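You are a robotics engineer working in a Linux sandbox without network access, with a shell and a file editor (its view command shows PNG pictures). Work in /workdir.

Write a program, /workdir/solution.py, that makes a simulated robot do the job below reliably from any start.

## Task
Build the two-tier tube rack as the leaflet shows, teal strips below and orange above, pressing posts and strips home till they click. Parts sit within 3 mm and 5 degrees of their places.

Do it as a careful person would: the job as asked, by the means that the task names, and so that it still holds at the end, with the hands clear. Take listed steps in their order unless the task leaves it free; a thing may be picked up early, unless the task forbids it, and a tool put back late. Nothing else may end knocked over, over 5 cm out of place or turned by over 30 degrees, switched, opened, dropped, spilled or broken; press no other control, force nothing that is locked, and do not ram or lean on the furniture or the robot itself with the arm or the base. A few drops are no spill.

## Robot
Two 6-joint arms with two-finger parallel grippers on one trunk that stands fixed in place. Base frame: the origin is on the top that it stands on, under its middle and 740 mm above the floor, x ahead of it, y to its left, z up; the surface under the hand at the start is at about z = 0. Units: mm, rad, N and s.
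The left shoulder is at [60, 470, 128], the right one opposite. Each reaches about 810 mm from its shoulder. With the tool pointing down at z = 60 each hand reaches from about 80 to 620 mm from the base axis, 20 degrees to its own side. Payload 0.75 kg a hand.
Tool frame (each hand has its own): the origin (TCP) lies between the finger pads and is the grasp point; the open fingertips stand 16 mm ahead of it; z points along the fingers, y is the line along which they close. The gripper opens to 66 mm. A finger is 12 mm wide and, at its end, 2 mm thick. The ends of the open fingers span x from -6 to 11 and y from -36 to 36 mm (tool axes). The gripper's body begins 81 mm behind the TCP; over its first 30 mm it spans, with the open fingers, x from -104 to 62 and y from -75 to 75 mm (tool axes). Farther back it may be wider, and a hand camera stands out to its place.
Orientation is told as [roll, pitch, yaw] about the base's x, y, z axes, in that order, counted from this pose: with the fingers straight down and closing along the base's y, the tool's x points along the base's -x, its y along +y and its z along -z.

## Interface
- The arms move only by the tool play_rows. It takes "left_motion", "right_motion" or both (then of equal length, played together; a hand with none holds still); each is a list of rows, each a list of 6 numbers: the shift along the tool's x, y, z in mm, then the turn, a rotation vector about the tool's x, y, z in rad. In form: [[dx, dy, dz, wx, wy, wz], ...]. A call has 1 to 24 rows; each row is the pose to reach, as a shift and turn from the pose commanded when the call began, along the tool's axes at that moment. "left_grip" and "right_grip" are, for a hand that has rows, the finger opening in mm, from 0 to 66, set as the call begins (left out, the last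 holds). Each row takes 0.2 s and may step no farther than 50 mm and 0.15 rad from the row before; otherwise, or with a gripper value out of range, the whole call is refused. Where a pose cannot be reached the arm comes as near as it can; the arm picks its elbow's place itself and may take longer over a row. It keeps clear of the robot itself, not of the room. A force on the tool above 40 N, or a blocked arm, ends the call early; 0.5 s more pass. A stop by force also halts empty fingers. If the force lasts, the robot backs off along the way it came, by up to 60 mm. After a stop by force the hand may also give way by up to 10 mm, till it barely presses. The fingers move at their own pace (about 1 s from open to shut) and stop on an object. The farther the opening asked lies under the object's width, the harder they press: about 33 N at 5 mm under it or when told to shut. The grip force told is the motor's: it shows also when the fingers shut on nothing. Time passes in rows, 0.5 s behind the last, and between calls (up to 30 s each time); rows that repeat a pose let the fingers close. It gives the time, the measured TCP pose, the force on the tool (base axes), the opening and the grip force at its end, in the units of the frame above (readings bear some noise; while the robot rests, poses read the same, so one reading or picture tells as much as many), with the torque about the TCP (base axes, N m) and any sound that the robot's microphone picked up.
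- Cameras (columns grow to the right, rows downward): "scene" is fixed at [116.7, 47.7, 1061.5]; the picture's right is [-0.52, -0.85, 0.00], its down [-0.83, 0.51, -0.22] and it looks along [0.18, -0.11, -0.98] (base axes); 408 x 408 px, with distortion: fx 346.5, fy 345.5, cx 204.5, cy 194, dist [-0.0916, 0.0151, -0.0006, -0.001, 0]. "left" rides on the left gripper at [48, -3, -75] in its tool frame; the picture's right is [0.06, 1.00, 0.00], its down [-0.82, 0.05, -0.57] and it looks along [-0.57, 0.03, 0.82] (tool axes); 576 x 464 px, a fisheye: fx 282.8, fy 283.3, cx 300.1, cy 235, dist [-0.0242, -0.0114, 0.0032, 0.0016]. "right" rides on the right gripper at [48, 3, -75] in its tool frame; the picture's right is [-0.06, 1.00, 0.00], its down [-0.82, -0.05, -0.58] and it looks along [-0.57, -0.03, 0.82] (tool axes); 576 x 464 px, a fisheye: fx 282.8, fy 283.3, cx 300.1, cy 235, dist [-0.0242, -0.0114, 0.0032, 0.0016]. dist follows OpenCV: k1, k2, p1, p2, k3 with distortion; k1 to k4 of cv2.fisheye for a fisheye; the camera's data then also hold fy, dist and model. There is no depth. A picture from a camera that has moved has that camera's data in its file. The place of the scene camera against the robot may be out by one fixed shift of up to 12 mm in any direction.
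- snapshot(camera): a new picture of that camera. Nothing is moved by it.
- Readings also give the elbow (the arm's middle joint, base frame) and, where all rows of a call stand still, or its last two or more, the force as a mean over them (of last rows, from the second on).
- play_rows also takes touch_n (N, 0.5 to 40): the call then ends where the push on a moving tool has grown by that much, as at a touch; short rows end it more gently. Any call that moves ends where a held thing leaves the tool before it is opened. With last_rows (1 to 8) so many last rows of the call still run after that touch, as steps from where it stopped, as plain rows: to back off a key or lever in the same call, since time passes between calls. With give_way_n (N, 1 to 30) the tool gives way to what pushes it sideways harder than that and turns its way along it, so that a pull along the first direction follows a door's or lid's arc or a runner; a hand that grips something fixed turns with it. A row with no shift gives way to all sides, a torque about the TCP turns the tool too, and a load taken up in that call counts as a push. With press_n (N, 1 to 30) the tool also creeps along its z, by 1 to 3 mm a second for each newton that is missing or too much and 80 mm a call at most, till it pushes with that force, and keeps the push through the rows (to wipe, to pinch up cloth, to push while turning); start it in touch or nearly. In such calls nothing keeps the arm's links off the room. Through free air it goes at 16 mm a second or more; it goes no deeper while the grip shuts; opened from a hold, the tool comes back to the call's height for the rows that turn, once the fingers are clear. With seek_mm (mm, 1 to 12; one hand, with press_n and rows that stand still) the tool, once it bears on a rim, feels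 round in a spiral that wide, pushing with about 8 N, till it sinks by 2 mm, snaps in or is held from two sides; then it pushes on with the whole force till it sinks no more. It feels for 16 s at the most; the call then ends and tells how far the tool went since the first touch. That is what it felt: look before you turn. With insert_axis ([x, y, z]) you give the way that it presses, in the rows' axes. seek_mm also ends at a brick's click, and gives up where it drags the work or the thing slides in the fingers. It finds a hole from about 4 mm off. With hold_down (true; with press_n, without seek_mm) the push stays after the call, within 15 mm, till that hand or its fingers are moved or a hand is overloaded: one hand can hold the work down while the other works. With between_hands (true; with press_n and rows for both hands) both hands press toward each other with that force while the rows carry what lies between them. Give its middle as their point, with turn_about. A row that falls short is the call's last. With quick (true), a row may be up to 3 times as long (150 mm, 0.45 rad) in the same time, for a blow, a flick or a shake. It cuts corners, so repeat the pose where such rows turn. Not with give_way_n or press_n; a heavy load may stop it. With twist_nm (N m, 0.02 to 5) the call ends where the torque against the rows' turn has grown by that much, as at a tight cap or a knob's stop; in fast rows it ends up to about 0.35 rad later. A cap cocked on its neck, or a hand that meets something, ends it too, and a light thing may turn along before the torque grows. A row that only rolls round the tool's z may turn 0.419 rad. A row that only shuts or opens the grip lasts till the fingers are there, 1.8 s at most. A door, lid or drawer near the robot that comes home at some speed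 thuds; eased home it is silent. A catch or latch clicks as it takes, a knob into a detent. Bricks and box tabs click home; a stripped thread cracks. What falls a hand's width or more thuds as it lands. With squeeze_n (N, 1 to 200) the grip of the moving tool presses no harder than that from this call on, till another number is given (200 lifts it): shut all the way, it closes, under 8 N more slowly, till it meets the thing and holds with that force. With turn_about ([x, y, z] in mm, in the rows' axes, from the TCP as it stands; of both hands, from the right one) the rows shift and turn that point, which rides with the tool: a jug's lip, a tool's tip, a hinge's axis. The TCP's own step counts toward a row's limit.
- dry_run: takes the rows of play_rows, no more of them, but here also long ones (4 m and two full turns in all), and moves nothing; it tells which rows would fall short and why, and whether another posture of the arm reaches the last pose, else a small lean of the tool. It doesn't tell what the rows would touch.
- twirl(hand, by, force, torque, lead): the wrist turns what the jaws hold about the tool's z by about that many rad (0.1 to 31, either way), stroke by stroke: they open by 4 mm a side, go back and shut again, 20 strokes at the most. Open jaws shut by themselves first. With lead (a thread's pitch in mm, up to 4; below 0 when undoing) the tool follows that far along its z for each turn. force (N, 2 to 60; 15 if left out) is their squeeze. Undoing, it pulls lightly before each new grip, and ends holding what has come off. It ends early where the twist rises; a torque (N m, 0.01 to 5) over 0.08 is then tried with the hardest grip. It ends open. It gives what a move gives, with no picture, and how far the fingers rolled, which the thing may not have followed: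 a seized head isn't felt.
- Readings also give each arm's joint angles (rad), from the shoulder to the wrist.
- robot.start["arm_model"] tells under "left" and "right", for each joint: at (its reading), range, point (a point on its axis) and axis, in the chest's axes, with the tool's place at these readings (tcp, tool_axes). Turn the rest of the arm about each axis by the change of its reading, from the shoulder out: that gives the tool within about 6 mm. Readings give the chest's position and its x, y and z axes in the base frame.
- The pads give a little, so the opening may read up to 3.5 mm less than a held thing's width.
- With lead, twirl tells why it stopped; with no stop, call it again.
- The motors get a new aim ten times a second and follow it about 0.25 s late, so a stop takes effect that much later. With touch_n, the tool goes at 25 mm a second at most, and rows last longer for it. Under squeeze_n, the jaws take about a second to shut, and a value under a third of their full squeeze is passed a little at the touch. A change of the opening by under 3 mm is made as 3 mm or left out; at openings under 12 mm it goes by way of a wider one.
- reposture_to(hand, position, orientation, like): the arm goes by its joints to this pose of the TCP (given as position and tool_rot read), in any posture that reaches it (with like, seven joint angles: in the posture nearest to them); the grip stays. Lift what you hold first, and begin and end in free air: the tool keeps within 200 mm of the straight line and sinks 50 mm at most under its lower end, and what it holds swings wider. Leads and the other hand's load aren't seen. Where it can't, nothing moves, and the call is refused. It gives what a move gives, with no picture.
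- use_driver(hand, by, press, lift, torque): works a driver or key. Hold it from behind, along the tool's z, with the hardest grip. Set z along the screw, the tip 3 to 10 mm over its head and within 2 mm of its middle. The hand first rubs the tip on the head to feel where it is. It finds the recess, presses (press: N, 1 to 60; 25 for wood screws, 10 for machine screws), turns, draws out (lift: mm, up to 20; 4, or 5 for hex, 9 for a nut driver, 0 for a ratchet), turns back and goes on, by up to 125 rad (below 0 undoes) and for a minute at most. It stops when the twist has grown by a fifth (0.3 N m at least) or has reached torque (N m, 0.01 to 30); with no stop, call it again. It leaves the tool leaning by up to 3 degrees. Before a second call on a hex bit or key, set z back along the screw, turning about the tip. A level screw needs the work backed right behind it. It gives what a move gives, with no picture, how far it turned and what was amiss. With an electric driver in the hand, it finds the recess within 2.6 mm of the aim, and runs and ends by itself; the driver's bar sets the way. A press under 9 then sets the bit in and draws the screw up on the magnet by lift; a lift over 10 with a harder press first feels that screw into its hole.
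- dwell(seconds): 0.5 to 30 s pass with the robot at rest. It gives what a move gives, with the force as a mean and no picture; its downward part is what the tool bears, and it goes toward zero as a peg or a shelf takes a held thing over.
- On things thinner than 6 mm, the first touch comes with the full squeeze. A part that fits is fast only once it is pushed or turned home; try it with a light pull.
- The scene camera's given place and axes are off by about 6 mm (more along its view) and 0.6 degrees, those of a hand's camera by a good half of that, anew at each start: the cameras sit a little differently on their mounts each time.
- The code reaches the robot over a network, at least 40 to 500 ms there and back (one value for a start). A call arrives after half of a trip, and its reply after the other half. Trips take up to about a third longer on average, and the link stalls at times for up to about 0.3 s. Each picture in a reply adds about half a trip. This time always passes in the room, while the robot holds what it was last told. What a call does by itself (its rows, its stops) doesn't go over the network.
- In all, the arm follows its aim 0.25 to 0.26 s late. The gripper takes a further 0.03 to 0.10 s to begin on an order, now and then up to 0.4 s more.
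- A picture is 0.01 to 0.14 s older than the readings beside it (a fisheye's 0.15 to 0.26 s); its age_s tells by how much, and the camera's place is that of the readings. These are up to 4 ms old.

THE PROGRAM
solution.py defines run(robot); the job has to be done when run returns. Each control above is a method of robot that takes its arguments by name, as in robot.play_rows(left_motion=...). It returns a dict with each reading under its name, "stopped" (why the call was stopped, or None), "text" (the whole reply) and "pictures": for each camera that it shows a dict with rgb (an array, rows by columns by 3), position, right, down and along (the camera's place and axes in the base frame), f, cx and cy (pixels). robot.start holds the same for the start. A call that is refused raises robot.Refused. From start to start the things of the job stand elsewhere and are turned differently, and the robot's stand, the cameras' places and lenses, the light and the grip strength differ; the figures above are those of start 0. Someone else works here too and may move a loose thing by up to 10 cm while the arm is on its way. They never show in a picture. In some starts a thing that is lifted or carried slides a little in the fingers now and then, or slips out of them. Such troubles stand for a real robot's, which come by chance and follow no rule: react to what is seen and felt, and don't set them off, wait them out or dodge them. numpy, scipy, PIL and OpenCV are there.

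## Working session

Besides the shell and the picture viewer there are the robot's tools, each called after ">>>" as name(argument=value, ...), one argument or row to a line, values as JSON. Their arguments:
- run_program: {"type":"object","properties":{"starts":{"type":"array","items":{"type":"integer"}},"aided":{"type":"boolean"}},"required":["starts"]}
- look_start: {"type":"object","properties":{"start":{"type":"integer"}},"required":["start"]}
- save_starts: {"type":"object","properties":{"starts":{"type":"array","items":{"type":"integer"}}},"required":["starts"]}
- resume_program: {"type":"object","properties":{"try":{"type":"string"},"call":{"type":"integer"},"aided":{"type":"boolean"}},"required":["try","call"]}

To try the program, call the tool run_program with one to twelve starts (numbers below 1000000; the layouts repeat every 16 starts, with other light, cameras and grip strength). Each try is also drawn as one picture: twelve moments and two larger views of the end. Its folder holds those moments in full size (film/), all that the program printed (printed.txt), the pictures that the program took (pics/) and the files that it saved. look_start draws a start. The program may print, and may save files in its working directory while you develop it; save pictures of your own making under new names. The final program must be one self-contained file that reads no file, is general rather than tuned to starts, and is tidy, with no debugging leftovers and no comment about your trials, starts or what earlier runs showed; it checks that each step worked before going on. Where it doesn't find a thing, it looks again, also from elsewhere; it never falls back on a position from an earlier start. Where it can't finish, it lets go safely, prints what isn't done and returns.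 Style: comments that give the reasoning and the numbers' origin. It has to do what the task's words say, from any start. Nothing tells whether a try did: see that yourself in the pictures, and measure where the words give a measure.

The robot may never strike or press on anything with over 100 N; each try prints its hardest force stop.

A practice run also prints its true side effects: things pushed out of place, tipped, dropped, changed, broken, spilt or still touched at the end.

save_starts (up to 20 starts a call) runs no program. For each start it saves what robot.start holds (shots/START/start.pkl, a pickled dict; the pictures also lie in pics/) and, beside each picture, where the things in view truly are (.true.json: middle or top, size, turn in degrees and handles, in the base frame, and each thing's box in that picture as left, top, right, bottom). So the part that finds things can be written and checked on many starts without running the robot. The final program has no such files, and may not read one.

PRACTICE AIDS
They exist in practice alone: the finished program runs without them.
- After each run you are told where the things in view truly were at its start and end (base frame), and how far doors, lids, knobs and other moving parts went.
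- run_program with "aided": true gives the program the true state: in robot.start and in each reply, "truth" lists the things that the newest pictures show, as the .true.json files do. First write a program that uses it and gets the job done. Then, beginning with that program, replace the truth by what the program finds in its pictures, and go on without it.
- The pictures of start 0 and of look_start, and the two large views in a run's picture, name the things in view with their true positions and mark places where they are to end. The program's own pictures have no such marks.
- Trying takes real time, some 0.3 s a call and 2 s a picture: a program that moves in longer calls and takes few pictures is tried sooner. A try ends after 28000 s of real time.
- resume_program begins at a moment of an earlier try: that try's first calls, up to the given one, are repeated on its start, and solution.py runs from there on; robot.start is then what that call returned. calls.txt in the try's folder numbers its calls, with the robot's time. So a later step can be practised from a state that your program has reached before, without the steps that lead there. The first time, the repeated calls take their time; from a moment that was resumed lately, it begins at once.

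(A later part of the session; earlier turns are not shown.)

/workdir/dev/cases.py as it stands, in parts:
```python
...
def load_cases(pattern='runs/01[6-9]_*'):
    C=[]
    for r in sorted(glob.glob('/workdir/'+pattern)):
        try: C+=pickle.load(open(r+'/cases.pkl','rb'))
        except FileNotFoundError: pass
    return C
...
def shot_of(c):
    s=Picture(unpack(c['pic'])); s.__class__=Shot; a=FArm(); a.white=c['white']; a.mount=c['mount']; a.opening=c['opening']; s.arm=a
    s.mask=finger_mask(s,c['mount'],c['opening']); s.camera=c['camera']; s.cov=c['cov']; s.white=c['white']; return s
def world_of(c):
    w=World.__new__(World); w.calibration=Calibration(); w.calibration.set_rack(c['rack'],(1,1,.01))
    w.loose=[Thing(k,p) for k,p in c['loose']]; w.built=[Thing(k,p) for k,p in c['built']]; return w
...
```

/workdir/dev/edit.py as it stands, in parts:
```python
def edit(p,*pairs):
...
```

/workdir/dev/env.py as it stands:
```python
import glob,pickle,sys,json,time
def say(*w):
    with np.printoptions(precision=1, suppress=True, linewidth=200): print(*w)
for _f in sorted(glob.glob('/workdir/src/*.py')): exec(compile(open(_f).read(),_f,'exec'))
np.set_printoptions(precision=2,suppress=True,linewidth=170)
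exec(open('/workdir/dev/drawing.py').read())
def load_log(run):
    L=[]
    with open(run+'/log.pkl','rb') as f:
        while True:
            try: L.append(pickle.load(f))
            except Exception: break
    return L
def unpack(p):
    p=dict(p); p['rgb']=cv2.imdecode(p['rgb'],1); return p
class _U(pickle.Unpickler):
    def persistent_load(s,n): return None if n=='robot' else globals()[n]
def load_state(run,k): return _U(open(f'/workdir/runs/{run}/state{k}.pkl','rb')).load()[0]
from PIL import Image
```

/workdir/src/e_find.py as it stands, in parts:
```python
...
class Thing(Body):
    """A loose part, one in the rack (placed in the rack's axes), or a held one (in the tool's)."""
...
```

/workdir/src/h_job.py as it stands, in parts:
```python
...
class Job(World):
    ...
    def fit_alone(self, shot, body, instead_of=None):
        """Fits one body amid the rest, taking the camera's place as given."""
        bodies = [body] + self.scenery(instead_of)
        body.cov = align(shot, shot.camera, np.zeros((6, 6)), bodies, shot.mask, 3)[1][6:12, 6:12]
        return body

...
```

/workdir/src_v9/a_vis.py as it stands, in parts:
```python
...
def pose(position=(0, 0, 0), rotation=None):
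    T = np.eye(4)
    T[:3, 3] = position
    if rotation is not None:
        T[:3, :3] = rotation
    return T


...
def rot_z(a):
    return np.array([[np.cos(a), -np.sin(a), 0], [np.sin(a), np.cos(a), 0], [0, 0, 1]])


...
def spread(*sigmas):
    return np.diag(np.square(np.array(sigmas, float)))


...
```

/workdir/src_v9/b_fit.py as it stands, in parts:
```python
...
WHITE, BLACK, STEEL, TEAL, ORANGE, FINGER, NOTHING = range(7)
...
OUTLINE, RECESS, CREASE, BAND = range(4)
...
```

```bash
cd /workdir && ls runs/*/lists.pkl runs/*/cases.pkl runs/*/cases2.pkl | tr '\n' ' '; cat dev/replay2.py dev/cases.py dev/t_change.py | head -120
```

```text
runs/016_start11/cases.pkl runs/016_start12/cases.pkl runs/016_start33/cases.pkl runs/016_start35/cases.pkl runs/016_start36/cases.pkl runs/016_start42/cases.pkl runs/016_start7/cases.pkl runs/016_start8/cases.pkl runs/018_start0/cases.pkl runs/018_start11/cases.pkl runs/018_start2/cases.pkl runs/018_start33/cases.pkl runs/018_start36/cases.pkl runs/018_start6/cases.pkl runs/018_start7/cases.pkl runs/018_start8/cases.pkl runs/019_start48/cases.pkl runs/019_start49/cases.pkl runs/019_start50/cases.pkl runs/019_start51/cases.pkl runs/019_start52/cases.pkl runs/019_start53/cases.pkl runs/019_start54/cases.pkl runs/019_start57/cases.pkl runs/019_start58/cases.pkl runs/019_start61/cases.pkl runs/019_start62/cases.pkl runs/019_start63/cases.pkl runs/021_start51/cases2.pkl runs/021_start57/cases2.pkl runs/022_start48/cases.pkl runs/022_start50/cases.pkl runs/022_start54/cases.pkl runs/022_start55/cases.pkl runs/022_start56/cases.pkl runs/022_start59/cases.pkl runs/022_start60/cases.pkl runs/022_start60/cases2.pkl runs/022_start67/cases.pkl runs/022_start68/cases2.pkl runs/023_start56/cases2.pkl runs/023_start68/cases2.pkl runs/023_start73/cases2.pkl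 runs/024_start81/cases2.pkl runs/024_start82/cases2.pkl runs/025_start80/cases2.pkl runs/025_start81/cases2.pkl runs/025_start82/cases2.pkl runs/025_start84/cases2.pkl runs/025_start85/cases2.pkl runs/025_start86/cases2.pkl runs/026_start54/cases.pkl runs/026_start60/cases.pkl runs/026_start68/cases.pkl runs/026_start73/cases.pkl runs/026_start87/cases.pkl runs/026_start87/cases2.pkl runs/026_start87/lists.pkl runs/026_start88/cases.pkl runs/026_start88/cases2.pkl runs/026_start88/lists.pkl runs/026_start89/cases.pkl runs/026_start90/cases.pkl runs/027_start101/cases.pkl runs/027_start102/cases.pkl runs/027_start102/cases2.pkl runs/027_start102/lists.pkl runs/027_start103/cases.pkl runs/027_start91/cases.pkl runs/027_start92/cases.pkl runs/027_start93/cases.pkl runs/027_start94/cases.pkl runs/027_start94/cases2.pkl runs/027_start94/lists.pkl runs/027_start95/cases.pkl runs/027_start95/cases2.pkl runs/027_start95/lists.pkl runs/027_start96/cases.pkl runs/027_start96/cases2.pkl runs/027_start96/lists.pkl runs/027_start97/cases.pkl runs/027_start98/cases.pkl runs/027_start99/cases.pkl runs/027_start99/cases2.pkl runs/027_start99/lists.pkl # python3 dev/replay2.py RUN : replays a run with its own solution.py (harness too), saves the cases of tumbled parts and of changes
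import sys,os,pickle,copy,numpy as np,cv2
exec(open('/workdir/dev/replay.py').read().split("src=open")[0])
src=open(run_dir+'/solution.py').read().split('# ---- development only: record all calls')[0]
G={'__name__':'sol'}; os.chdir(run_dir); exec(compile(src,'sol','exec'),G)
G['say']=lambda *a:None; G['Job'].checkpoint=lambda *a:None
fake=Fake(); rests=[]; changes=[]; jobs=[]
def dump(s):
    return dict(n=s.n,camera=s.camera.copy(),cov=s.cov.copy(),mask=s.mask.copy(),white=np.array(s.arm.white if hasattr(s,'arm') else s.white),pic=list(L[s.n][2]['pictures'].values())[0],truth=L[s.n][2].get('truth'))
_p=G['Picture'].__init__
def pinit(s,*a,**k): _p(s,*a,**k); s.n=fake.n
G['Picture'].__init__=pinit
_w=G['World'].__init__
def winit(s,*a): _w(s,*a); jobs.append(s)
G['World'].__init__=winit
def scene(job): return dict(rack=job.calibration.rack,loose=[(t.kind,t.place.copy()) for t in job.loose],built=[(t.kind,t.place.copy()) for t in job.built])
_m=G['match_outlines']
def mo(shot,kind,place):
    if sys._getframe(1).f_code.co_name not in ('examine','<listcomp>'): rests.append(dict(dump(shot),kind=kind,place=place.copy(),run=sys.argv[1],**scene(jobs[0])))
    return _m(shot,kind,place)
G['match_outlines']=mo
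if 'Change' in G:
    _c=G['Change'].__init__; cur=[]
    def cinit(s,b,a,*r): cur.append((dump(b),dump(a))); _c(s,b,a,*r)
    G['Change'].__init__=cinit
    _f=G['World'].find_again
    def fa(job,lost,before):
        cur.clear(); c=dict(run=sys.argv[1],n=fake.n,kind=lost.kind,source=copy.copy(lost.source),place=lost.place.copy(),qs=[a.q for a in job.arms],fixed=job.fixed.astype(np.int16),**scene(job))
        changes.append(c)
        try: _f(job,lost,before)
        finally: c['pairs']=cur[:3]
    G['World'].find_again=fa
lists=[]; _l=G['World'].list_things
def lt(job,shots,kinds):
    if len(kinds)==1: lists.append(dict(run=sys.argv[1],n=fake.n,kinds=kinds,shots=[dump(s) for s in shots],fixed=job.fixed.astype(np.int16),**scene(job)))
    return _l(job,shots,kinds)
G['World'].list_things=lt
cv2.setNumThreads(1)
try: G['run'](fake)
except End as e: print('end at',e,'of',len(L))
print(sys.argv[1],len(rests),len(changes),fake.n,len(L))
pickle.dump((rests,changes),open(run_dir+'/cases2.pkl','wb'))
pickle.dump(lists,open(run_dir+'/lists.pkl','wb'))
exec(open('/workdir/dev/env.py').read())
cv2.setNumThreads(1)
def load_cases(pattern='runs/01[6-9]_*'):
    C=[]
    for r in sorted(glob.glob('/workdir/'+pattern)):
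        try: C+=pickle.load(open(r+'/cases.pkl','rb'))
        except FileNotFoundError: pass
    return C
class FArm: pass
def shot_of(c):
    s=Picture(unpack(c['pic'])); s.__class__=Shot; a=FArm(); a.white=c['white']; a.mount=c['mount']; a.opening=c['opening']; s.arm=a
    s.mask=finger_mask(s,c['mount'],c['opening']); s.camera=c['camera']; s.cov=c['cov']; s.white=c['white']; return s
def world_of(c):
    w=World.__new__(World); w.calibration=Calibration(); w.calibration.set_rack(c['rack'],(1,1,.01))
    w.loose=[Thing(k,p) for k,p in c['loose']]; w.built=[Thing(k,p) for k,p in c['built']]; return w
def true_of(c,centre,word='tube'):
    T=[t for t in c['truth'] if word in t['name']]
    if not T: return None
    t=min(T,key=lambda t:np.linalg.norm(np.array(t['centre'])-centre)); return t
exec(open('/workdir/dev/env.py').read())
def shot_of(d):
    s=Shot.__new__(Shot); Picture.__init__(s,unpack(d['pic'])); s.camera,s.cov,s.mask,s.white=d['camera'].copy(),d['cov'].copy(),d['mask'].copy(),d['white']; return s
def changes_of(c):
    ch=[Change(shot_of(b),shot_of(a)) for b,a in c['pairs']]; kind=c['kind']
    for change in ch: change.leave_out(Thing(kind, c['source']).line(30) + 10 * Z * (kind not in RODS), 28 if kind == "rail" else 19)
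    for side,q in zip(SIGN,c['qs']):
        sh=shoulder_of(side); elbow, wrist, _, T = chain(sh, q)
        ch[0].leave_out(apply(T, hand_points(66)), 28)
        ch[0].leave_out(np.linspace([sh - 80 * Z, elbow, wrist], [elbow, wrist, T[:3, 3]], 12)[:9].reshape(-1, 3), 85)
    return ch
if __name__=='__main__':
  for run in sys.argv[1:]:
    D=open(f'runs/{run}/debug.txt').read().split('\n')
    for c in pickle.load(open(f'runs/{run}/cases2.pkl','rb'))[1]:
        prev=[l for l in D if l and c['n']-14<int(l.split()[0])<c['n'] and ('DROP' in l or 'gripped' in l and 'gripped 0.0' not in l)]
        if not prev or len(c['pairs'])<3: continue
        t=c['pairs'][0][1]['truth'] or []
        tr=[(x['centre'],x['tilt']) for x in t if c['kind'].split()[-1] in x['name'] and not any(np.linalg.norm(np.array(x['centre'][:2])-p[:2,3])<22 for k,p in c['loose']+[(k,c['rack']@p) for k,p in c['built']] if k==c['kind'])]
        print(run[-2:],c['n'],c['kind'],prev[-1][4:45],tr)
        ch=changes_of(c)
        for i in range(3): 
            if find_newcomer(ch[i:]+ch[:i],LENGTH[c['kind']]) is None: print('  none')
```

```bash
cd /workdir && cat src/b_fit.py
```

```text
# ---------------------------------------------------------------- shapes

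WHITE, BLACK, STEEL, TEAL, ORANGE, FINGER, NOTHING = range(7)
# An edge shows against what lies behind, against a dark recess, or against its own side face. A steel flank
# mirrors what lies beside it; what shows is the band that mirrors the room, some 1.2 mm farther in (0.2 in the hand).
OUTLINE, RECESS, CREASE, BAND = range(4)
BAND_INSET, BAND_DOUBT = 1.2, 0.7


class Shape:
    """A part as boxes and upright cylinders (to tell what hides what), and as points on its edges."""

    def __init__(self, material):
        self.material = material
        self.boxes = np.zeros((0, 2, 3))
        self.cylinders = np.zeros((0, 5))    # x, y, radius, bottom, top
        self.flanks = np.zeros((0, 4))       # x, y, radius, z of points on a cylinder's outline
        self.edges = np.zeros((0, 13))       # point, tangent, into the main face, into the other face, kind

    def box(self, low, high):
        self.boxes = np.r_[self.boxes, [[np.minimum(low, high), np.maximum(low, high)]]]

    def cylinder(self, x, y, radius, bottom, top, points=0):
        self.cylinders = np.r_[self.cylinders, [[x, y, radius, bottom, top]]]
        for z in bottom + (top - bottom) * (np.arange(points) + 0.5) / max(points, 1):
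            self.flanks = np.r_[self.flanks, [[x, y, radius, z]]]

    def _add(self, *columns):
        n = len(columns[0])
        self.edges = np.r_[self.edges, np.column_stack(
            [np.broadcast_to(c, (n, 3)) for c in columns[:4]] + [np.full(n, columns[4])])]

    def line(self, a, b, main, other, points, kind=OUTLINE):
        a, b = np.array(a, float), np.array(b, float)
        self._add(a + np.outer((np.arange(points) + 0.5) / points, b - a), unit(b - a), main, other, kind)

    def arc(self, middle, radius, main, other, points, kind=OUTLINE, span=(0, 2 * np.pi)):
        """Like line, on a level circle; the faces' directions are given as (outward, upward)."""
        a = span[0] + (span[1] - span[0]) * (np.arange(points) + 0.5) / points
        out = np.column_stack([np.cos(a), np.sin(a), 0 * a])
        up = np.array([0, 0, 1.0])
        self._add(middle + radius * out, np.cross(up, out), main[0] * out + main[1] * up,
                  other[0] * out + other[1] * up, kind)

    def edges_from(self, eye):
        """The edge points, with those of the cylinders' outlines as they are seen from `eye`."""
        if not len(self.flanks):
            return self.edges
        x, y, r, z = np.tile(self.flanks, (2, 1)).T
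        side = np.repeat([1, -1], len(self.flanks))
        a = np.arctan2(eye[1] - y, eye[0] - x) + side * np.arccos(
            np.minimum(r / np.hypot(eye[0] - x, eye[1] - y), 1))
        out = np.column_stack([np.cos(a), np.sin(a), 0 * a])
        points = np.column_stack([x, y, z]) + r[:, None] * out
        kind = np.full(len(a), BAND if self.material == STEEL else OUTLINE)
        return np.r_[self.edges, np.column_stack([points, np.tile([0, 0, 1], (len(a), 1)), -out, -out, kind])]

    def hits(self, eye, rays, shrink=0.2):
        """How far along each ray (in ray lengths) the part begins; it is shrunk so as not to hide its own edges."""
        rays = np.where(np.abs(rays) < 1e-9, 1e-9, rays)
        first = np.full(len(rays), np.inf)
        if len(self.boxes):
            a = (self.boxes[:, 0] + shrink - eye) / rays[:, None]
            b = (self.boxes[:, 1] - shrink - eye) / rays[:, None]
            enter, leave = np.minimum(a, b).max(2), np.maximum(a, b).min(2)
            first = np.where((enter < leave) & (enter > 0), enter, np.inf).min(1)
        if len(self.cylinders):
            x, y, r, bottom, top = self.cylinders.T
            dx, dy, dz = rays.T[:, :, None]
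            square = dx * dx + dy * dy
            mid = ((x - eye[0]) * dx + (y - eye[1]) * dy) / square
            half = mid * mid - ((x - eye[0]) ** 2 + (y - eye[1]) ** 2 - (r - shrink) ** 2) / square
            root = np.sqrt(np.maximum(half, 0))
            a, b = (bottom + shrink - eye[2]) / dz, (top - shrink - eye[2]) / dz
            enter = np.maximum(mid - root, np.minimum(a, b))
            leave = np.minimum(mid + root, np.maximum(a, b))
            first = np.minimum(first, np.where((half > 0) & (enter < leave) & (enter > 0), enter, np.inf).min(1))
        return first


X, Y, Z = np.eye(3)


# ---------------------------------------------------------------- fitting shapes to a picture

class Body:
    """Shapes that move as one, with their pose and its covariance (steps as in `nudged`).

    A body that is `carried` has its pose in the camera's axes. One with no covariance stays where it
    is, and one that is not `traced` only hides others.
    """

    def __init__(self, pieces, place, cov=None, carried=False, traced=True):
        self.pieces, self.place, self.cov = pieces, place, cov
        self.carried, self.traced = carried, traced
        self.seen = self.support = self.firmness = self.evidence = 0


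GREY = np.full(3, 1 / 3)
HUE = {TEAL: np.array([-1.0, 0.5, 0.5]), ORANGE: np.array([1.0, -0.3, -0.7])}


def contrast(material, behind, kind, folded):
    """The colour step expected from an edge's far side to its main face: (usable, direction or 0 for any)."""
    step = np.zeros((len(kind), 3))
    alike = behind == material
    if material == STEEL:
        step[kind == RECESS] = GREY
        return ~folded | (kind == RECESS), step
    if material in HUE:
        step[:] = np.where(alike[:, None], GREY, HUE[material])
        return ~alike | (kind != OUTLINE), step
    if material == WHITE:
        step[:] = GREY
        return behind != STEEL, step
    if material == FINGER:
        step[:] = -GREY
        return behind != BLACK, step
    step[:] = np.where(alike[:, None], GREY, -GREY)
    for hue in HUE:
        step[behind == hue] = -HUE[hue]
    return np.where(alike, kind == RECESS, behind != STEEL), step


def visible_edges(picture, camera, bodies, mask=None, inset=BAND_INSET):
    """The edge points that the camera should see: where, across which direction, and how they move."""
    to_camera = inverse(camera)
    frames = [b.place if b.carried else to_camera @ b.place for b in bodies]
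    solids = [(shape, frames[i] @ local) for i, b in enumerate(bodies) for shape, local in b.pieces]
    owners = [i for i, b in enumerate(bodies) for _ in b.pieces]
    rows = []
    for k, (shape, T) in enumerate(solids):
        if bodies[owners[k]].traced and len(shape.edges):
            e = shape.edges_from(inverse(T)[:3, 3])
            turned = (e[:, :12].reshape(-1, 4, 3) @ T[:3, :3].T).reshape(-1, 12)
            turned[:, :3] += T[:3, 3]
            rows.append(np.column_stack([turned, e[:, 12], np.full(len(e), k)]))
    e = np.concatenate(rows)
    uv = picture.pixels(e[:, :3])
    keep = picture.inside(uv) & (e[:, 2] > 15)
    material = np.array([shape.material for shape, _ in solids])
    if mask is not None:
        at = np.clip(uv, 0, [picture.width - 1, picture.height - 1]).astype(int)
        # The camera looks in between the fingers, so they cannot hide the ends of a rod that they hold.
        held = np.array([bodies[i].carried and m in (STEEL, FINGER) for i, m in zip(owners, material)])
        keep &= (mask[at[:, 1], at[:, 0]] == 0) | (held[e[:, 13].astype(int)] & (e[:, 12] != BAND))
    e, uv = e[keep], uv[keep]
    points, piece = e[:, :3], e[:, 13].astype(int)

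    depth = np.array([shape.hits(inverse(T)[:3, 3], points @ T[:3, :3]) for shape, T in solids])
    behind = np.where(np.isfinite(depth.min(0)), material[depth.argmin(0)], NOTHING)
    lens = np.stack([picture.pixels(points + 0.1 * axis) - uv for axis in np.eye(3)], -1) / 0.1
    along = np.einsum("nij,nj->ni", lens, e[:, 3:6])
    across = unit(along[:, ::-1] * [1, -1])
    slope = np.einsum("ni,nij->nj", across, lens)
    sign = np.where((slope * e[:, 6:9]).sum(1) < 0, -1.0, 1.0)[:, None]
    across, slope = across * sign, slope * sign
    folded = (slope * e[:, 9:12]).sum(1) < 0
    # An edge seen end on has no direction in the picture.
    keep = (depth.min(0) > 0.9995) & (np.linalg.norm(along, axis=1) > 0.3 * np.linalg.norm(slope, axis=1))
    # A face's direction vector may carry its width; the edges of a sliver cannot be told apart.
    for face, shown in ((e[:, 6:9], True), (e[:, 9:12], folded)):
        keep &= ~(shown & (np.linalg.norm(face, axis=1) > 1.5) & (np.abs((slope * face).sum(1)) < 3.5))
    step = np.zeros((len(e), 3))
    for m in set(material[piece]):
        mine = material[piece] == m
        usable, step[mine] = contrast(m, behind[mine], e[mine, 12], folded[mine])
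        keep[mine] &= usable
    owner = np.array(owners)[piece]

    moves = np.zeros((len(e), 1 + len(bodies), 6))
    for i, body in enumerate(bodies):
        mine = owner == i
        g = slope[mine] @ frames[i][:3, :3]
        moves[mine, 1 + i] = np.c_[g, np.cross(apply(inverse(frames[i]), points[mine]), g)]
        if not body.carried:
            moves[mine, 0] = -np.c_[slope[mine], np.cross(points[mine], slope[mine])]
    band = (e[:, 12] == BAND) * np.linalg.norm(slope, axis=1)
    inset = inset - np.array([body.carried for body in bodies])[owner]
    # A rod's many flank points say little that is new; its few end points fix its range and its place lengthwise.
    worth = np.where(band > 0, 0.3, np.where(material[piece] == STEEL, 1.5, 1.0))
    found = dict(uv=uv + (inset * band)[:, None] * across, across=across, step=step, owner=owner, piece=piece,
                 worth=worth, band=band, steel=(material[piece] == STEEL) & (behind == NOTHING) & (e[:, 12] != RECESS),
                 moves=np.column_stack([moves.reshape(len(e), 6 + 6 * len(bodies)), band]))
    return {name: value[keep] for name, value in found.items()}


def edge_strength(picture, edges, reach):
    """For each edge point, the expected kind of contrast at whole pixels up to `reach` across it."""
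    across = edges["across"][:, None]
    line = edges["uv"][:, None] + np.arange(-reach, reach + 1)[None, :, None] * across
    # The band on a steel flank fades over a millimetre or two, so from close by it is read on a coarser scale.
    size = np.maximum(edges["band"], 1)[:, None, None]
    outer, inner = [sum(picture.colours(line + size * (k * across + t * across[..., ::-1] * [1, -1]))
                        for t in (-1.3, 0, 1.3)) / 3 for k in (-1, 1)]
    change = (inner - outer) / 2
    strength = np.maximum(np.einsum("nsc,nc->ns", change, edges["step"]), 0)
    free = ~edges["step"].any(1)
    strength[free] = np.sqrt((change[free] ** 2).mean(2))
    # Steel is bluer than the table and the wood; highlights and shadows leave the hue alone.
    steel = edges["steel"]
    gain = np.log((inner[steel] + 8) / (outer[steel] + 8))
    strength[steel] = np.maximum(0.2 * strength[steel] + 75 * (gain[..., 2] - gain[..., 1]), 0)
    return strength * picture.inside(line, 0)


def edge_peaks(strength):
    """Peaks of each profile: a weight of 0 to 1 at its pixel, and its exact offset."""
    left, mid, right = strength[:, :-2], strength[:, 1:-1], strength[:, 2:]
    peak = (mid > left) & (mid >= right)
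    offset = np.arange(mid.shape[1]) - mid.shape[1] // 2 + peak * 0.5 * (right - left) / np.maximum(
        2 * mid - left - right, 1e-6)
    # Grain gives slopes of about 1 grey level a pixel; 4 is a clear edge. Weak peaks beside strong ones count less.
    nearby = cv2.dilate(mid.astype(np.float32), np.ones((1, 9), np.uint8))
    return peak * mid ** 2 / (mid ** 2 + 3.0 ** 2) * np.sqrt(mid / np.maximum(nearby, 1e-6)), offset


def best_step(moves, worth, weight, offset, start, rng):
    """The step, in units of the prior, that lays most edge points on peaks; tried from many random ones."""
    n, size = moves.shape
    reach = weight.shape[1] // 2
    grid = np.arange(-reach, reach + 0.01, 0.5)
    steps = np.r_[np.zeros((1, size)), rng.normal(size=(150, size)) * rng.uniform(0.2, 1.3, (150, 1)) - start]
    rows = np.arange(n) * len(grid)
    for blur, kept in ((3.0, 60), (1.8, 16), (1.0, 1)):
        if blur > reach / 2.5 and kept > 1:
            continue
        near = np.exp(-0.5 * ((grid - np.arange(-reach, reach + 1)[:, None]) / blur) ** 2)
        mass = weight @ near
        pull = ((weight * offset) @ near - mass * grid) / (mass + 0.3)
        gain = np.log(1 + np.minimum(mass, 1) / 0.3)
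        weighted = moves * worth[:, None] * 0.35 / blur ** 2
        solve = np.linalg.inv(0.5 * weighted.T @ moves + np.eye(size))
        for _ in range(7):
            at = np.clip(np.rint((steps @ moves.T + reach) * 2), 0, len(grid) - 1).astype(int) + rows
            steps = steps + (pull.ravel()[at] @ weighted - steps - start) @ solve
        shift = steps @ moves.T
        at = np.clip(np.rint((shift + reach) * 2), 0, len(grid) - 1).astype(int) + rows
        score = 0.35 * (gain.ravel()[at] * (np.abs(shift) < reach)) @ worth - 0.5 * ((steps + start) ** 2).sum(1)
        steps = steps[np.argsort(-score)[:kept]]
    return steps[0]


def nearest_peaks(weight, offset, shift, blur):
    """For each edge point the best peak near `shift`: its offset, and how far it is to be trusted."""
    close = weight / (1 + ((offset - shift[:, None]) / blur) ** 2) ** 2
    best = close.argmax(1)
    rows = np.arange(len(best))
    return offset[rows, best], close[rows, best]


def shares_found(across, found):
    """The share of the edge points that were found: of all, and of those that run in the worst direction."""
    angles = np.arange(0, np.pi, np.pi / 12)
    weights = (across @ np.array([np.cos(angles), np.sin(angles)])) ** 4
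    return found.sum() / max(len(found), 1), ((found @ weights + 1) / (weights.sum(0) + 2)).min() * found.any()


def align(picture, camera, camera_cov, bodies, mask=None, searches=2):
    """Fits the camera's and the bodies' poses to the picture's edges, each held by its covariance.

    The bodies are changed in place. Returns the camera's pose and the covariance of all steps, the
    camera's first.
    """
    covs = [camera_cov] + [np.zeros((6, 6)) if b.cov is None else b.cov for b in bodies]
    root = np.diag([0.0] * 6 * len(covs) + [BAND_DOUBT])
    for i, cov in enumerate(covs):
        values, vectors = np.linalg.eigh(cov)
        root[6 * i:6 * i + 6, 6 * i:6 * i + 6] = vectors * np.sqrt(np.maximum(values, 0))
    root = root[:, np.abs(root).sum(0) > 0]
    priors = [camera] + [b.place for b in bodies]
    state, rng = np.zeros(root.shape[1]), np.random.default_rng(0)
    normal = np.eye(len(state))
    for turn in range(searches + 2):
        edges = visible_edges(picture, camera, bodies, mask, BAND_INSET + root[-1] @ state)
        if len(edges["uv"]) < 8:
            for body in bodies:
                body.seen = body.support = body.firmness = body.evidence = 0
            break
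        moves = edges["moves"] @ root
        doubt = np.percentile(np.linalg.norm(moves, axis=1), 98)
        reach = int(np.clip(2.5 * doubt / (1 + turn), 5, 45)) if turn < searches else 5
        weight, offset = edge_peaks(edge_strength(picture, edges, reach))
        step = best_step(moves, edges["worth"], weight, offset, state, rng) if turn < searches else np.zeros(len(state))
        for blur in (1.5, 1.2, 1.0, 1.0):
            target, trust = nearest_peaks(weight, offset, moves @ step, blur)
            # Neighbouring points err alike, so each counts as if it were good to 1 pixel only.
            weighted = moves * (trust * edges["worth"])[:, None]
            normal = weighted.T @ moves + np.eye(len(state))
            step = np.linalg.solve(normal, target @ weighted - state)
        state = state + step
        poses = [nudged(T, s) for T, s in zip(priors, (root[:-1] @ state).reshape(-1, 6))]
        camera = poses[0]
        for i, body in enumerate(bodies):
            mine = edges["owner"] == i
            body.place, body.seen, body.evidence = poses[1 + i], int(mine.sum()), trust[mine] @ edges["worth"][mine]
            body.support, body.firmness = shares_found(edges["across"][mine], trust[mine] > 0.25)
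    return camera, root @ np.linalg.solve(normal, root.T)
```

```bash
cd /workdir && time python3 dev/t_rest.py 2>&1 | grep " r " | cut -c1-200 | awk '{$1=$1};1' | head -70
```

```text
2 022 68 1887 r 3 [105 106 126 129 117 117] | 3 [16 19 39 53 38 34] [45 52 81 81 59 61] [(90, [0.0, 21.0])]
3 022 68 1896 r 3 [110 110 132 136 119 120] | 3 [17 19 49 59 39 36] [ 44 53 105 99 65 66] [(90, [0.0, 21.0])]
4 022 68 1904 r 3 [109 106 136 136 122 120] | 3 [17 21 49 60 37 31] [ 41 48 105 98 60 63] [(90, [0.0, 21.0])]
5 022 68 1918 r 3 [117 116 138 145 130 130] | 3 [22 19 46 65 38 32] [ 52 54 105 111 75 74] [(90, [0.0, 21.0])]
6 022 68 1936 r 3 [113 118 140 140 130 126] | 3 [15 20 46 60 43 35] [ 36 53 103 103 76 71] [(90, [0.0, 21.0])]
7 022 68 1945 r 3 [106 106 135 136 118 121] | 3 [13 19 46 59 40 34] [ 34 52 103 98 72 68] [(90, [0.0, 21.0])]
8 022 68 1955 r 3 [125 124 146 151 136 135] | 3 [24 22 49 66 39 31] [ 58 58 115 116 82 81] [(90, [0.0, 21.0])]
9 022 68 1967 r 3 [103 104 135 137 116 118] | 3 [13 20 50 61 39 33] [ 36 53 108 106 70 69] [(90, [0.0, 21.0])]
10 022 68 1983 r 3 [104 106 131 132 124 117] | 3 [19 21 41 52 42 31] [44 50 88 87 68 56] [(90, [0.0, 21.0])]
11 022 68 1992 r 2 [ 96 94 125 124 107 110] | 3 [18 20 50 57 42 37] [ 43 49 104 97 72 73] [(90, [0.0, 21.0])]
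12 022 68 2011 r 3 [103 98 131 132 114 118] | 3 [19 20 48 56 41 38] [43 49 97 96 68 72] [(90, [0.0, 21.0])]
13 022 68 2027 r 3 [113 117 141 145 129 126] | 3 [20 21 49 66 38 35] [ 48 57 112 116 78 72] [(90, [0.0, 21.0])]
14 022 68 2037 r 3 [101 99 126 131 110 115] | 3 [17 19 51 74 40 38] [ 44 50 102 107 75 78] [(90, [0.0, 21.0])]
15 022 68 2046 r 2 [106 104 139 135 116 120] | 3 [18 16 50 60 38 39] [ 45 44 118 97 61 74] [(90, [0.0, 21.0])]
16 022 68 2056 r 2 [ 90 86 124 119 100 104] | 3 [19 17 48 61 42 37] [ 39 42 117 101 64 72] [(90, [0.0, 21.0])]
17 022 68 2084 r 3 [ 99 99 122 124 117 112] | 3 [17 16 33 48 37 26] [39 40 62 75 59 50] [(90, [0.0, 21.0])]
18 022 68 2093 r 3 [ 86 81 115 122 96 101] | 3 [17 18 50 65 39 34] [ 41 44 122 115 69 67] [(90, [0.0, 21.0])]
19 022 68 2102 r 2 [ 92 89 116 114 99 107] | 3 [16 16 31 37 33 31] [34 37 67 59 53 59] [(90, [0.0, 21.0])]
20 022 68 2129 r 2 [111 111 131 128 129 126] | 4 [18 18 35 41 42 37] [50 48 82 72 76 77] [(90, [0.0, 21.0])]
21 022 68 2137 r 1 [115 128 94 85 88 90] | 1 [49 61 31 30 30 28] [114 145 67 49 47 55] [(0, [0.0, 34.0])]
22 022 68 2152 r 0 [118 107 88 90 89 94] | 0 [53 34 25 33 29 26] [121 85 56 56 49 56] [(0, [0.0, 34.0])]
23 023 56 413 r 2 [108 112 138 121 111 111] | 2 [32 32 58 46 36 32] [ 67 71 128 78 57 58] [(90, [0.0, 21.0])]
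24 023 56 439 r 0 [115 102 72 72 77 86] | 0 [56 43 21 23 32 35] [134 99 36 37 51 74] [(0, [0.0, 34.0])]
25 023 68 276 r 0 [136 120 101 102 101 110] | 0 [63 45 20 26 28 37] [145 98 40 44 44 74] [(0, [0.0, 34.0])]
26 023 68 281 r 0 [137 121 101 101 98 108] | 0 [65 47 27 33 34 38] [152 110 53 49 46 75] [(0, [0.0, 34.0])]
27 023 68 302 r 0 [138 121 95 96 96 108] | 0 [69 51 23 27 35 42] [163 114 44 39 45 82] [(0, [0.0, 34.0])]
28 023 68 322 r 0 [134 119 99 104 100 105] | 0 [60 37 19 25 32 38] [141 88 37 38 42 69] [(0, [0.0, 34.0])]
29 023 73 253 r 5 [131 114 123 125 134 155] | 5 [47 27 39 46 61 68] [100 67 91 85 108 162] [(90, [0.0, 21.0])]
30 023 73 267 r 1 [126 142 97 92 92 98] | 1 [62 74 35 34 40 45] [149 190 75 67 64 91] [(0, [0.0, 34.0])]
31 023 73 293 r 4 [113 114 126 125 140 130] | 4 [16 18 30 35 56 33] [39 46 66 60 95 73] [(90, [0.0, 21.0])]
32 023 73 304 r 0 [148 129 100 100 97 110] | 0 [66 49 27 31 27 38] [174 122 62 53 48 82] [(0, [0.0, 34.0])]
39 024 82 664 r 1 [-17 -13 -19 -22 -20 -22] | 2 [13 12 16 15 12 13] [30 30 32 23 20 25] [(114, [14.0, 83.0])]
40 024 82 727 r 1 [-15 -15 -18 -21 -19 -16] | 4 [ 9 9 9 5 10 8] [24 24 21 11 18 19] []
41 024 82 742 r 1 [ -97 -95 -102 -105 -106 -105] | 4 [ 6 5 8 9 10 5] [19 17 21 16 16 17] []
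42 024 82 824 r 0 [-38 -39 -47 -49 -47 -45] | 5 [16 16 15 17 17 17] [37 38 30 30 30 37] []
43 024 82 838 r 0 [ 6 -2 0 -2 -7 -4] | 3 [21 11 20 22 18 17] [54 27 51 48 36 41] []
44 024 82 852 r 0 [-30 -32 -43 -45 -47 -44] | 4 [16 15 15 17 19 18] [39 35 38 31 32 35] []
45 024 82 871 r 5 [38 34 39 39 40 45] | 5 [17 16 20 20 20 21] [39 35 37 28 33 41] [(0, [118.0, 152.0])]
46 024 82 885 r 1 [-33 -32 -37 -40 -35 -36] | 4 [17 17 18 20 24 22] [39 39 39 42 47 49] []
47 024 82 943 r 1 [-39 -39 -52 -52 -53 -48] | 4 [18 17 12 14 20 18] [44 50 31 31 35 42] []
48 024 82 994 r 0 [-48 -49 -55 -58 -61 -57] | 2 [14 12 16 15 14 12] [29 28 38 27 18 24] []
49 024 82 1004 r 5 [22 22 23 24 20 24] | 2 [15 18 20 20 18 18] [35 38 39 33 28 32] []
50 024 82 1015 r 1 [-30 -30 -36 -40 -37 -35] | 5 [ 8 11 13 13 13 15] [25 28 32 25 26 35] []
51 024 82 1031 r 3 [17 14 16 20 16 18] | 2 [14 15 22 17 13 10] [28 31 33 28 16 19] []
52 024 82 1094 r 2 [-18 -20 -13 -20 -24 -19] | 0 [15 14 13 11 12 12] [34 33 23 19 20 28] []
53 024 82 1114 r 0 [-45 -48 -59 -58 -61 -56] | 2 [15 16 17 15 12 14] [34 35 37 29 20 28] []
54 024 82 1128 r 1 [ -9 -8 -13 -14 -13 -11] | 3 [15 15 18 19 17 18] [33 34 36 35 39 50] []
55 024 82 1151 r 0 [-61 -63 -66 -71 -73 -65] | 2 [ 8 10 17 7 15 13] [24 25 41 15 30 34] []
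56 024 82 1161 r 0 [-32 -34 -41 -41 -45 -41] | 3 [10 11 20 21 10 12] [24 26 36 34 18 25] []
83 025 85 697 r 1 [14 16 4 0 4 9] | 1 [33 36 23 18 23 33] [73 78 41 29 34 50] [(0, [0.0, 34.0])]
84 025 85 732 r 2 [60 63 71 70 69 65] | 3 [20 19 46 52 41 34] [41 40 86 80 59 62] [(90, [0.0, 21.0])]
85 025 85 799 r 2 [-48 -49 -47 -49 -53 -52] | 2 [4 5 8 7 5 4] [ 6 9 14 10 6 6] []
86 025 85 818 r 1 [37 44 35 38 40 32] | 4 [13 14 18 17 24 16] [36 44 50 47 47 39] []
94 026 87 552 r 5 [ 97 90 95 96 102 124] | 5 [32 25 31 36 48 64] [ 65 56 58 57 72 130] [(90, [0.0, 21.0])]
95 026 87 573 r 1 [ 86 107 73 66 61 64] | 1 [45 70 36 36 30 33] [107 161 64 57 46 64] [(0, [0.0, 34.0])]
97 026 88 632 r 0 [140 127 100 93 92 96] | 0 [77 63 39 45 40 35] [173 140 81 63 56 63] [(0, [0.0, 34.0])]
98 027 02 1352 r 0 [117 99 75 74 75 89] | 0 [64 43 23 24 32 44] [139 91 48 39 48 86] [(0, [0.0, 34.0])]
99 027 94 644 r 0 [56 52 35 35 32 36] | 0 [37 33 17 24 22 25] [85 70 37 38 37 47] [(0, [0.0, 34.0])]
100 027 94 676 r 1 [ -94 -91 -101 -106 -103 -103] | 4 [ 7 8 7 8 10 8] [14 17 14 11 14 17] []
101 027 94 693 r 5 [20 19 17 16 15 21] | 5 [12 13 15 15 12 18] [32 32 34 24 22 36] []
102 027 94 707 r 1 [-2 0 -5 -6 -7 -2] | 1 [16 22 11 14 12 13] [33 49 26 25 18 27] [(0, [118.0, 152.0])]
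103 027 94 725 r 1 [-20 -17 -25 -27 -23 -23] | 1 [12 14 9 12 11 12] [29 30 20 19 22 28] []
104 027 94 740 r 1 [5 9 6 3 1 2] | 3 [18 24 23 27 21 20] [45 61 53 45 34 40] [(0, [118.0, 152.0])]
105 027 94 758 r 1 [ 7 15 1 -2 -2 -1] | 1 [24 25 25 19 19 19] [61 66 56 38 30 41] [(0, [118.0, 152.0])]
106 027 94 771 r 5 [27 26 28 25 27 29] | 2 [12 10 15 10 13 13] [29 24 31 15 24 31] []
107 027 94 785 r 0 [ 4 4 1 0 -2 3] | 2 [18 21 27 22 19 19] [39 49 60 43 27 34] [(0, [118.0, 152.0])]
108 027 94 807 r 1 [15 17 13 11 7 10] | 1 [23 25 22 24 23 21] [54 60 45 42 30 41] [(0, [118.0, 152.0])]
109 027 94 825 r 1 [-10 -6 -15 -15 -15 -12] | 4 [15 18 19 18 22 21] [38 49 49 48 44 51] []
110 027 94 838 r 5 [40 39 39 41 40 42] | 2 [14 15 18 18 13 13] [32 29 37 30 26 28] [(0, [118.0, 152.0])]
111 027 94 852 r 1 [-6 -2 -6 -8 -9 -9] | 1 [12 16 12 13 10 9] [26 28 25 21 14 18] [(0, [118.0, 152.0])]
real	1m32.319s
user	1m17.029s
sys	0m1.414s
```

```bash
cd /workdir && python3 - <<'E'
import cv2,numpy as np
m=cv2.imread('pics/m.png'); print(m.shape)
h,w=140,275
g=lambda i:m[(i//7)*h:(i//7+1)*h,(i%7)*w:(i%7+1)*w]
out=np.vstack([np.hstack([g(i) for i in r]) for r in ([83,84,86],[99,45,110],[106,95,97])])
cv2.imwrite('pics/m2.png',cv2.resize(out,None,fx=1.5,fy=1.5,interpolation=cv2.INTER_CUBIC))
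E
```

```text
(2520, 1925, 3)
```

View /workdir/pics/m2.png

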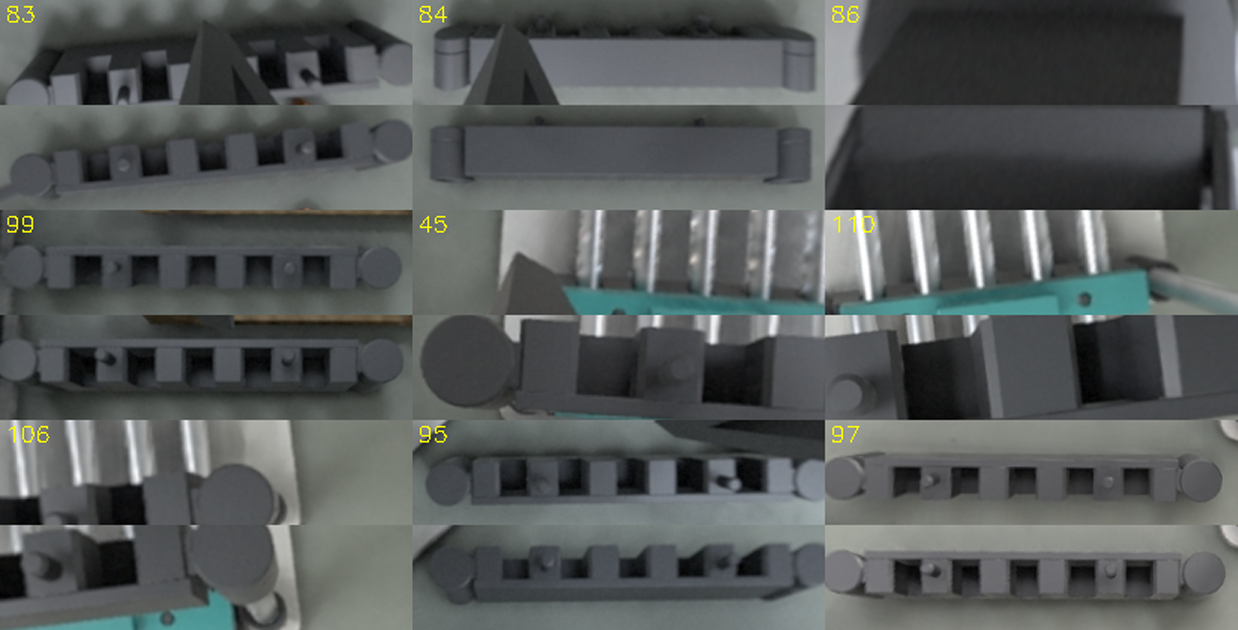

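```bash
cd /workdir && cat > dev/t_sup.py <<'E'
exec(open('/workdir/dev/cases.py').read())
say=lambda *a:None
import collections
R=collections.defaultdict(list)
for c in load_cases('runs/02[67]_*'):
    if c['what']=='refit' and c['kind']=='rail' and c['ok']:
        w=world_of(c); w.__class__=Job; t=w.loose[c['index']]; s=shot_of(c)
        b=w.fit_alone(s,Thing('rail',c['after'],spread(1,1,1,.005,.005,.005)),t)
        R[c['run'][-3:]].append((round(b.support,2),np.linalg.norm(b.place[:3,3]-c['after'][:3,3]).round(1)))
for r,v in R.items(): print(r,' '.join(f'{a:.2f}' for a,b in v[:10]),'|',max(b for a,b in v))
E
python3 dev/t_sup.py
```

```text
t54 0.67 0.68 0.78 0.74 | 0.1
t60 0.71 0.79 0.63 0.66 | 0.2
t68 0.61 0.62 0.76 0.81 | 0.2
t73 0.69 0.72 0.76 0.66 | 0.2
t87 0.74 0.73 0.58 0.63 0.64 0.64 | 0.3
t88 0.71 0.72 0.75 0.71 | 0.2
t89 0.70 0.75 0.70 0.64 | 0.1
t90 0.66 0.70 0.56 0.71 0.63 0.63 | 0.2
101 0.66 0.70 0.61 0.79 | 0.1
102 0.62 0.73 0.28 0.41 0.50 0.46 0.39 0.54 0.41 0.50 | 0.4
103 0.70 0.71 0.67 0.58 | 0.3
t91 0.70 0.71 0.73 0.70 | 0.2
t92 0.85 0.79 0.66 0.68 | 0.1
t93 0.64 0.70 0.69 0.61 0.66 0.67 | 0.1
t94 0.48 0.67 0.63 0.70 | 0.2
t95 0.69 0.61 0.61 0.65 | 0.1
t96 0.81 0.68 0.39 0.66 0.69 | 0.1
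t97 0.66 0.71 0.80 0.78 | 0.1
t98 0.72 0.69 0.64 0.70 | 0.1
t99 0.61 0.70 0.50 0.57 0.64 0.55 | 0.1
```

```bash
cd /workdir && cat dev/env.py dev/edit.py | head -50; cp -r src src_v9b; python3 - <<'E'
exec(open('/workdir/dev/edit.py').read())
edit('b_fit.py',('''                 worth=worth, band=band, steel=(material[piece] == STEEL) & (behind == NOTHING) & (e[:, 12] != RECESS),
''','''                 worth=worth, band=band, bare=np.where((behind == NOTHING) & (e[:, 12] != RECESS), material[piece], -1),
'''),('''    # Steel is bluer than the table and the wood; highlights and shadows leave the hue alone.
    steel = edges["steel"]
    gain = np.log((inner[steel] + 8) / (outer[steel] + 8))
    strength[steel] = np.maximum(0.2 * strength[steel] + 75 * (gain[..., 2] - gain[..., 1]), 0)
''','''    # Steel and the rails are bluer than the table and the wood; highlights and shadows leave the hue alone.
    for material, by_light, by_hue in ((STEEL, 0.2, 75), (BLACK, HL, HH)):
        mine = edges["bare"] == material
        gain = np.log((inner[mine] + 8) / (outer[mine] + 8))
        strength[mine] = np.maximum(by_light * strength[mine] + by_hue * (gain[..., 2] - gain[..., 1]), 0)
'''))
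E
cat > dev/t_sup.py <<'E'
exec(open('/workdir/dev/cases.py').read())
say=lambda *a:None
C=[c for c in load_cases('runs/02[67]_*') if c['what']=='refit' and c['kind']=='rail' and c['ok'] and c['args'] and c['args'][0] and not(c['run'].endswith('102'))]
for HL,HH in ((1,0),(1,25),(1,50),(0.5,50),(0.3,75)):
    out=[]
    for c in C:
        w=world_of(c); w.__class__=Job; t=w.loose[c['index']]; s=shot_of(c); cov=spread(4, 4, 5, 0.02, 0.05, 0.03)
        f=[w.fit_alone(s,Thing('rail',c['after']@m,cov),t) for m in (pose(),pose(rotation=rot_z(np.pi)),pose((28,0,0)),pose((-28,0,0)),pose((0,60,0)),pose((0,-60,0)))]
        out.append([b.support for b in f]+[b.evidence for b in f]+[np.linalg.norm(f[0].place[:3,3]-c['after'][:3,3])])
    o=np.array(out); p=lambda v,q:np.percentile(v,q).round(2)
    print(HL,HH,len(o),'right',p(o[:,0],[0,5,50]),'flip',p(o[:,7]/o[:,6],[50,90,100]),'shift',p(o[:,8:10].max(1)/o[:,6],[50,90,100]),p(o[:,2:4].max(1),[50,100]),'off',p(o[:,4:6].max(1),[50,100]),'moved',p(o[:,-1],[50,90,100]),flush=True)
E
python3 dev/t_sup.py
```

```text
import glob,pickle,sys,json,time
def say(*w):
    with np.printoptions(precision=1, suppress=True, linewidth=200): print(*w)
for _f in sorted(glob.glob('/workdir/src/*.py')): exec(compile(open(_f).read(),_f,'exec'))
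np.set_printoptions(precision=2,suppress=True,linewidth=170)
exec(open('/workdir/dev/drawing.py').read())
def load_log(run):
    L=[]
    with open(run+'/log.pkl','rb') as f:
        while True:
            try: L.append(pickle.load(f))
            except Exception: break
    return L
def unpack(p):
    p=dict(p); p['rgb']=cv2.imdecode(p['rgb'],1); return p
class _U(pickle.Unpickler):
    def persistent_load(s,n): return None if n=='robot' else globals()[n]
def load_state(run,k): return _U(open(f'/workdir/runs/{run}/state{k}.pkl','rb')).load()[0]
from PIL import Image
def edit(p,*pairs):
    p='/workdir/src/'+p; s=open(p).read()
    for a,b in pairs:
        key=a[0] if isinstance(a,tuple) else a
        if s.count(key)!=1: print('!!! NOT APPLIED',p,repr(key[:70]),s.count(key)); continue
        if isinstance(a,tuple):
            i=s.index(a[0]); j=s.index(a[1],i) if a[1] else len(s); s=s[:i]+b+s[j:]
        else: s=s.replace(a,b)
    open(p,'w').write(s)
1 0 43 right [0.37 0.52 0.68] flip [0.73 0.87 1.24] shift [0.77 0.9  1.28] [0.53 0.71] off [0.14 0.31] moved [0.04 0.25 1.01]
1 25 43 right [0.36 0.54 0.71] flip [0.73 0.89 1.24] shift [0.76 0.84 1.26] [0.57 0.72] off [0.14 0.31] moved [0.07 0.37 1.28]
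1 50 43 right [0.38 0.66 0.79] flip [0.74 0.85 1.31] shift [0.76 0.84 1.18] [0.63 0.74] off [0.13 0.47] moved [0.1  0.55 1.87]
0.5 50 43 right [0.37 0.68 0.78] flip [0.72 0.81 1.35] shift [0.75 0.82 1.19] [0.62 0.75] off [0.11 0.46] moved [0.14 0.55 1.07]
0.3 75 43 right [0.37 0.7  0.82] flip [0.72 0.82 1.37] shift [0.74 0.8  1.23] [0.63 0.77] off [0.13 0.44] moved [0.24 0.53 2.09]
```

```bash
cd /workdir && sed -i 's/(BLACK, HL, HH)/(BLACK, 0.6, 50)/' src/b_fit.py && ls -t dev | head -60 | tr '\n' ' '; cat dev/replay.py | head -40; cat dev/same.py | head -20
```

```text
t_sup.py rest.pkl t_move.py replay2.py cases.py t_col.py replay.py trace.py env.py same.py build.py t_rest.py replay.out t_change.py touch2.py touches.py wpic.py sum.sh x_slip.py snaps.py x_top.py t4.py t3.py t2.py t1.py pic.py clicks.py slips.py x_drop.py v17.py drops.py v16.py s2.py v15.py v14.py v13.py v12.py p2.py p1.py s1.py v11.py v10.py v9.py v7.py rod.py v8.py tt.py edit.py v6.py v5.py v4.py v3.py v2.py v1.py dist.py d3.py d2.py d1.py x5.py a5.py # python3 dev/replay.py RUN : replays a run with its own solution.py and saves the vision cases
import sys,os,pickle,copy,tempfile,numpy as np,cv2
run_dir=os.path.abspath('/workdir/runs/'+sys.argv[1])
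L=[]
with open(run_dir+'/log.pkl','rb') as f:
    while True:
        try: L.append(pickle.load(f))
        except Exception: break
def unpack(r):
    r=dict(r)
    if r.get('pictures'): r['pictures']={k:dict(v,rgb=cv2.imdecode(v['rgb'],1)) for k,v in r['pictures'].items()}
    return r
class Refused(Exception): pass
class End(BaseException): pass
class Fake:
    Refused=Refused
    def __init__(s): s.start=unpack(L[0][2]); s.n=0
    def __getattr__(s,name):
        def call(**kw):
            s.n+=1
            if s.n>=len(L) or L[s.n][0]!=name: raise End(f'{s.n} {name}')
            return unpack(L[s.n][2])
        return call
src=open(run_dir+'/solution.py').read().split('# ---- development only: record all calls')[0]
G={'__name__':'sol'}; exec(compile(src,'sol','exec'),G)
G['say']=lambda *a:None
fake=Fake(); cases=[]
def common(job,shot):
    arm=shot.arm
    n=fake.n
    while L[n][0]!='snapshot' or arm.side not in L[n][2]['pictures']: n-=1
    return dict(run=sys.argv[1],n=n,side=arm.side,camera=shot.camera.copy(),cov=shot.cov.copy(),mount=arm.mount.copy(),opening=arm.opening,white=arm.white.copy(),tool=arm.true_pose(),
        rack=job.calibration.rack,loose=[(t.kind,t.place.copy()) for t in job.loose],built=[(t.kind,t.place.copy()) for t in job.built],truth=L[n][2].get('truth'),pic=L[n][2]['pictures'][arm.side])
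J=G['Job']; J.checkpoint=lambda *a:None
_r,_s=J.refit,J.sight_load
def refit(job,thing,shot,*a,**k):
    c=common(job,shot); c.update(what='refit',kind=thing.kind,place=thing.place.copy(),index=job.loose.index(thing),args=a,ok=False); cases.append(c)
    x=_r(job,thing,shot,*a,**k); c.update(ok=True,after=thing.place.copy()); return x
def sight_load(job,arm,shot):
    c=common(job,shot); c.update(what='load',kind=arm.load.kind,place=arm.load.place.copy(),lcov=arm.load.cov.copy(),lid=id(arm.load)); cases.append(c); keep.append(arm.load)
# python3 dev/same.py RUN [FILE] : feeds a run's replies to FILE and reports the first call that differs
import sys,os,pickle,numpy as np,cv2
exec(open('/workdir/dev/replay.py').read().split("class Fake")[0])
class Fake:
    Refused=Refused
    def __init__(s): s.start=unpack(L[0][2]); s.n=0
    def __getattr__(s,name):
        def call(**kw):
            s.n+=1
            if s.n>=len(L) or L[s.n][0]!=name or set(kw)!=set(L[s.n][1]): raise End(f'{s.n} {name}')
            for k,v in kw.items():
                w=L[s.n][1][k]
                if (v!=w if isinstance(v,str) else np.shape(v)!=np.shape(w) or np.abs(np.subtract(v,w)).max()>1e-3): raise End(f'{s.n} {name} {k}')
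            return unpack(L[s.n][2])
        return call
G={'__name__':'sol'}; exec(compile(open(sys.argv[2] if len(sys.argv)>2 else '/workdir/solution.py').read(),'sol','exec'),G)
cv2.setNumThreads(1); fake=Fake()
try: G['run'](fake)
except End as e: print('DIFFERS at',e)
print(sys.argv[1],fake.n+1,'of',len(L))
```

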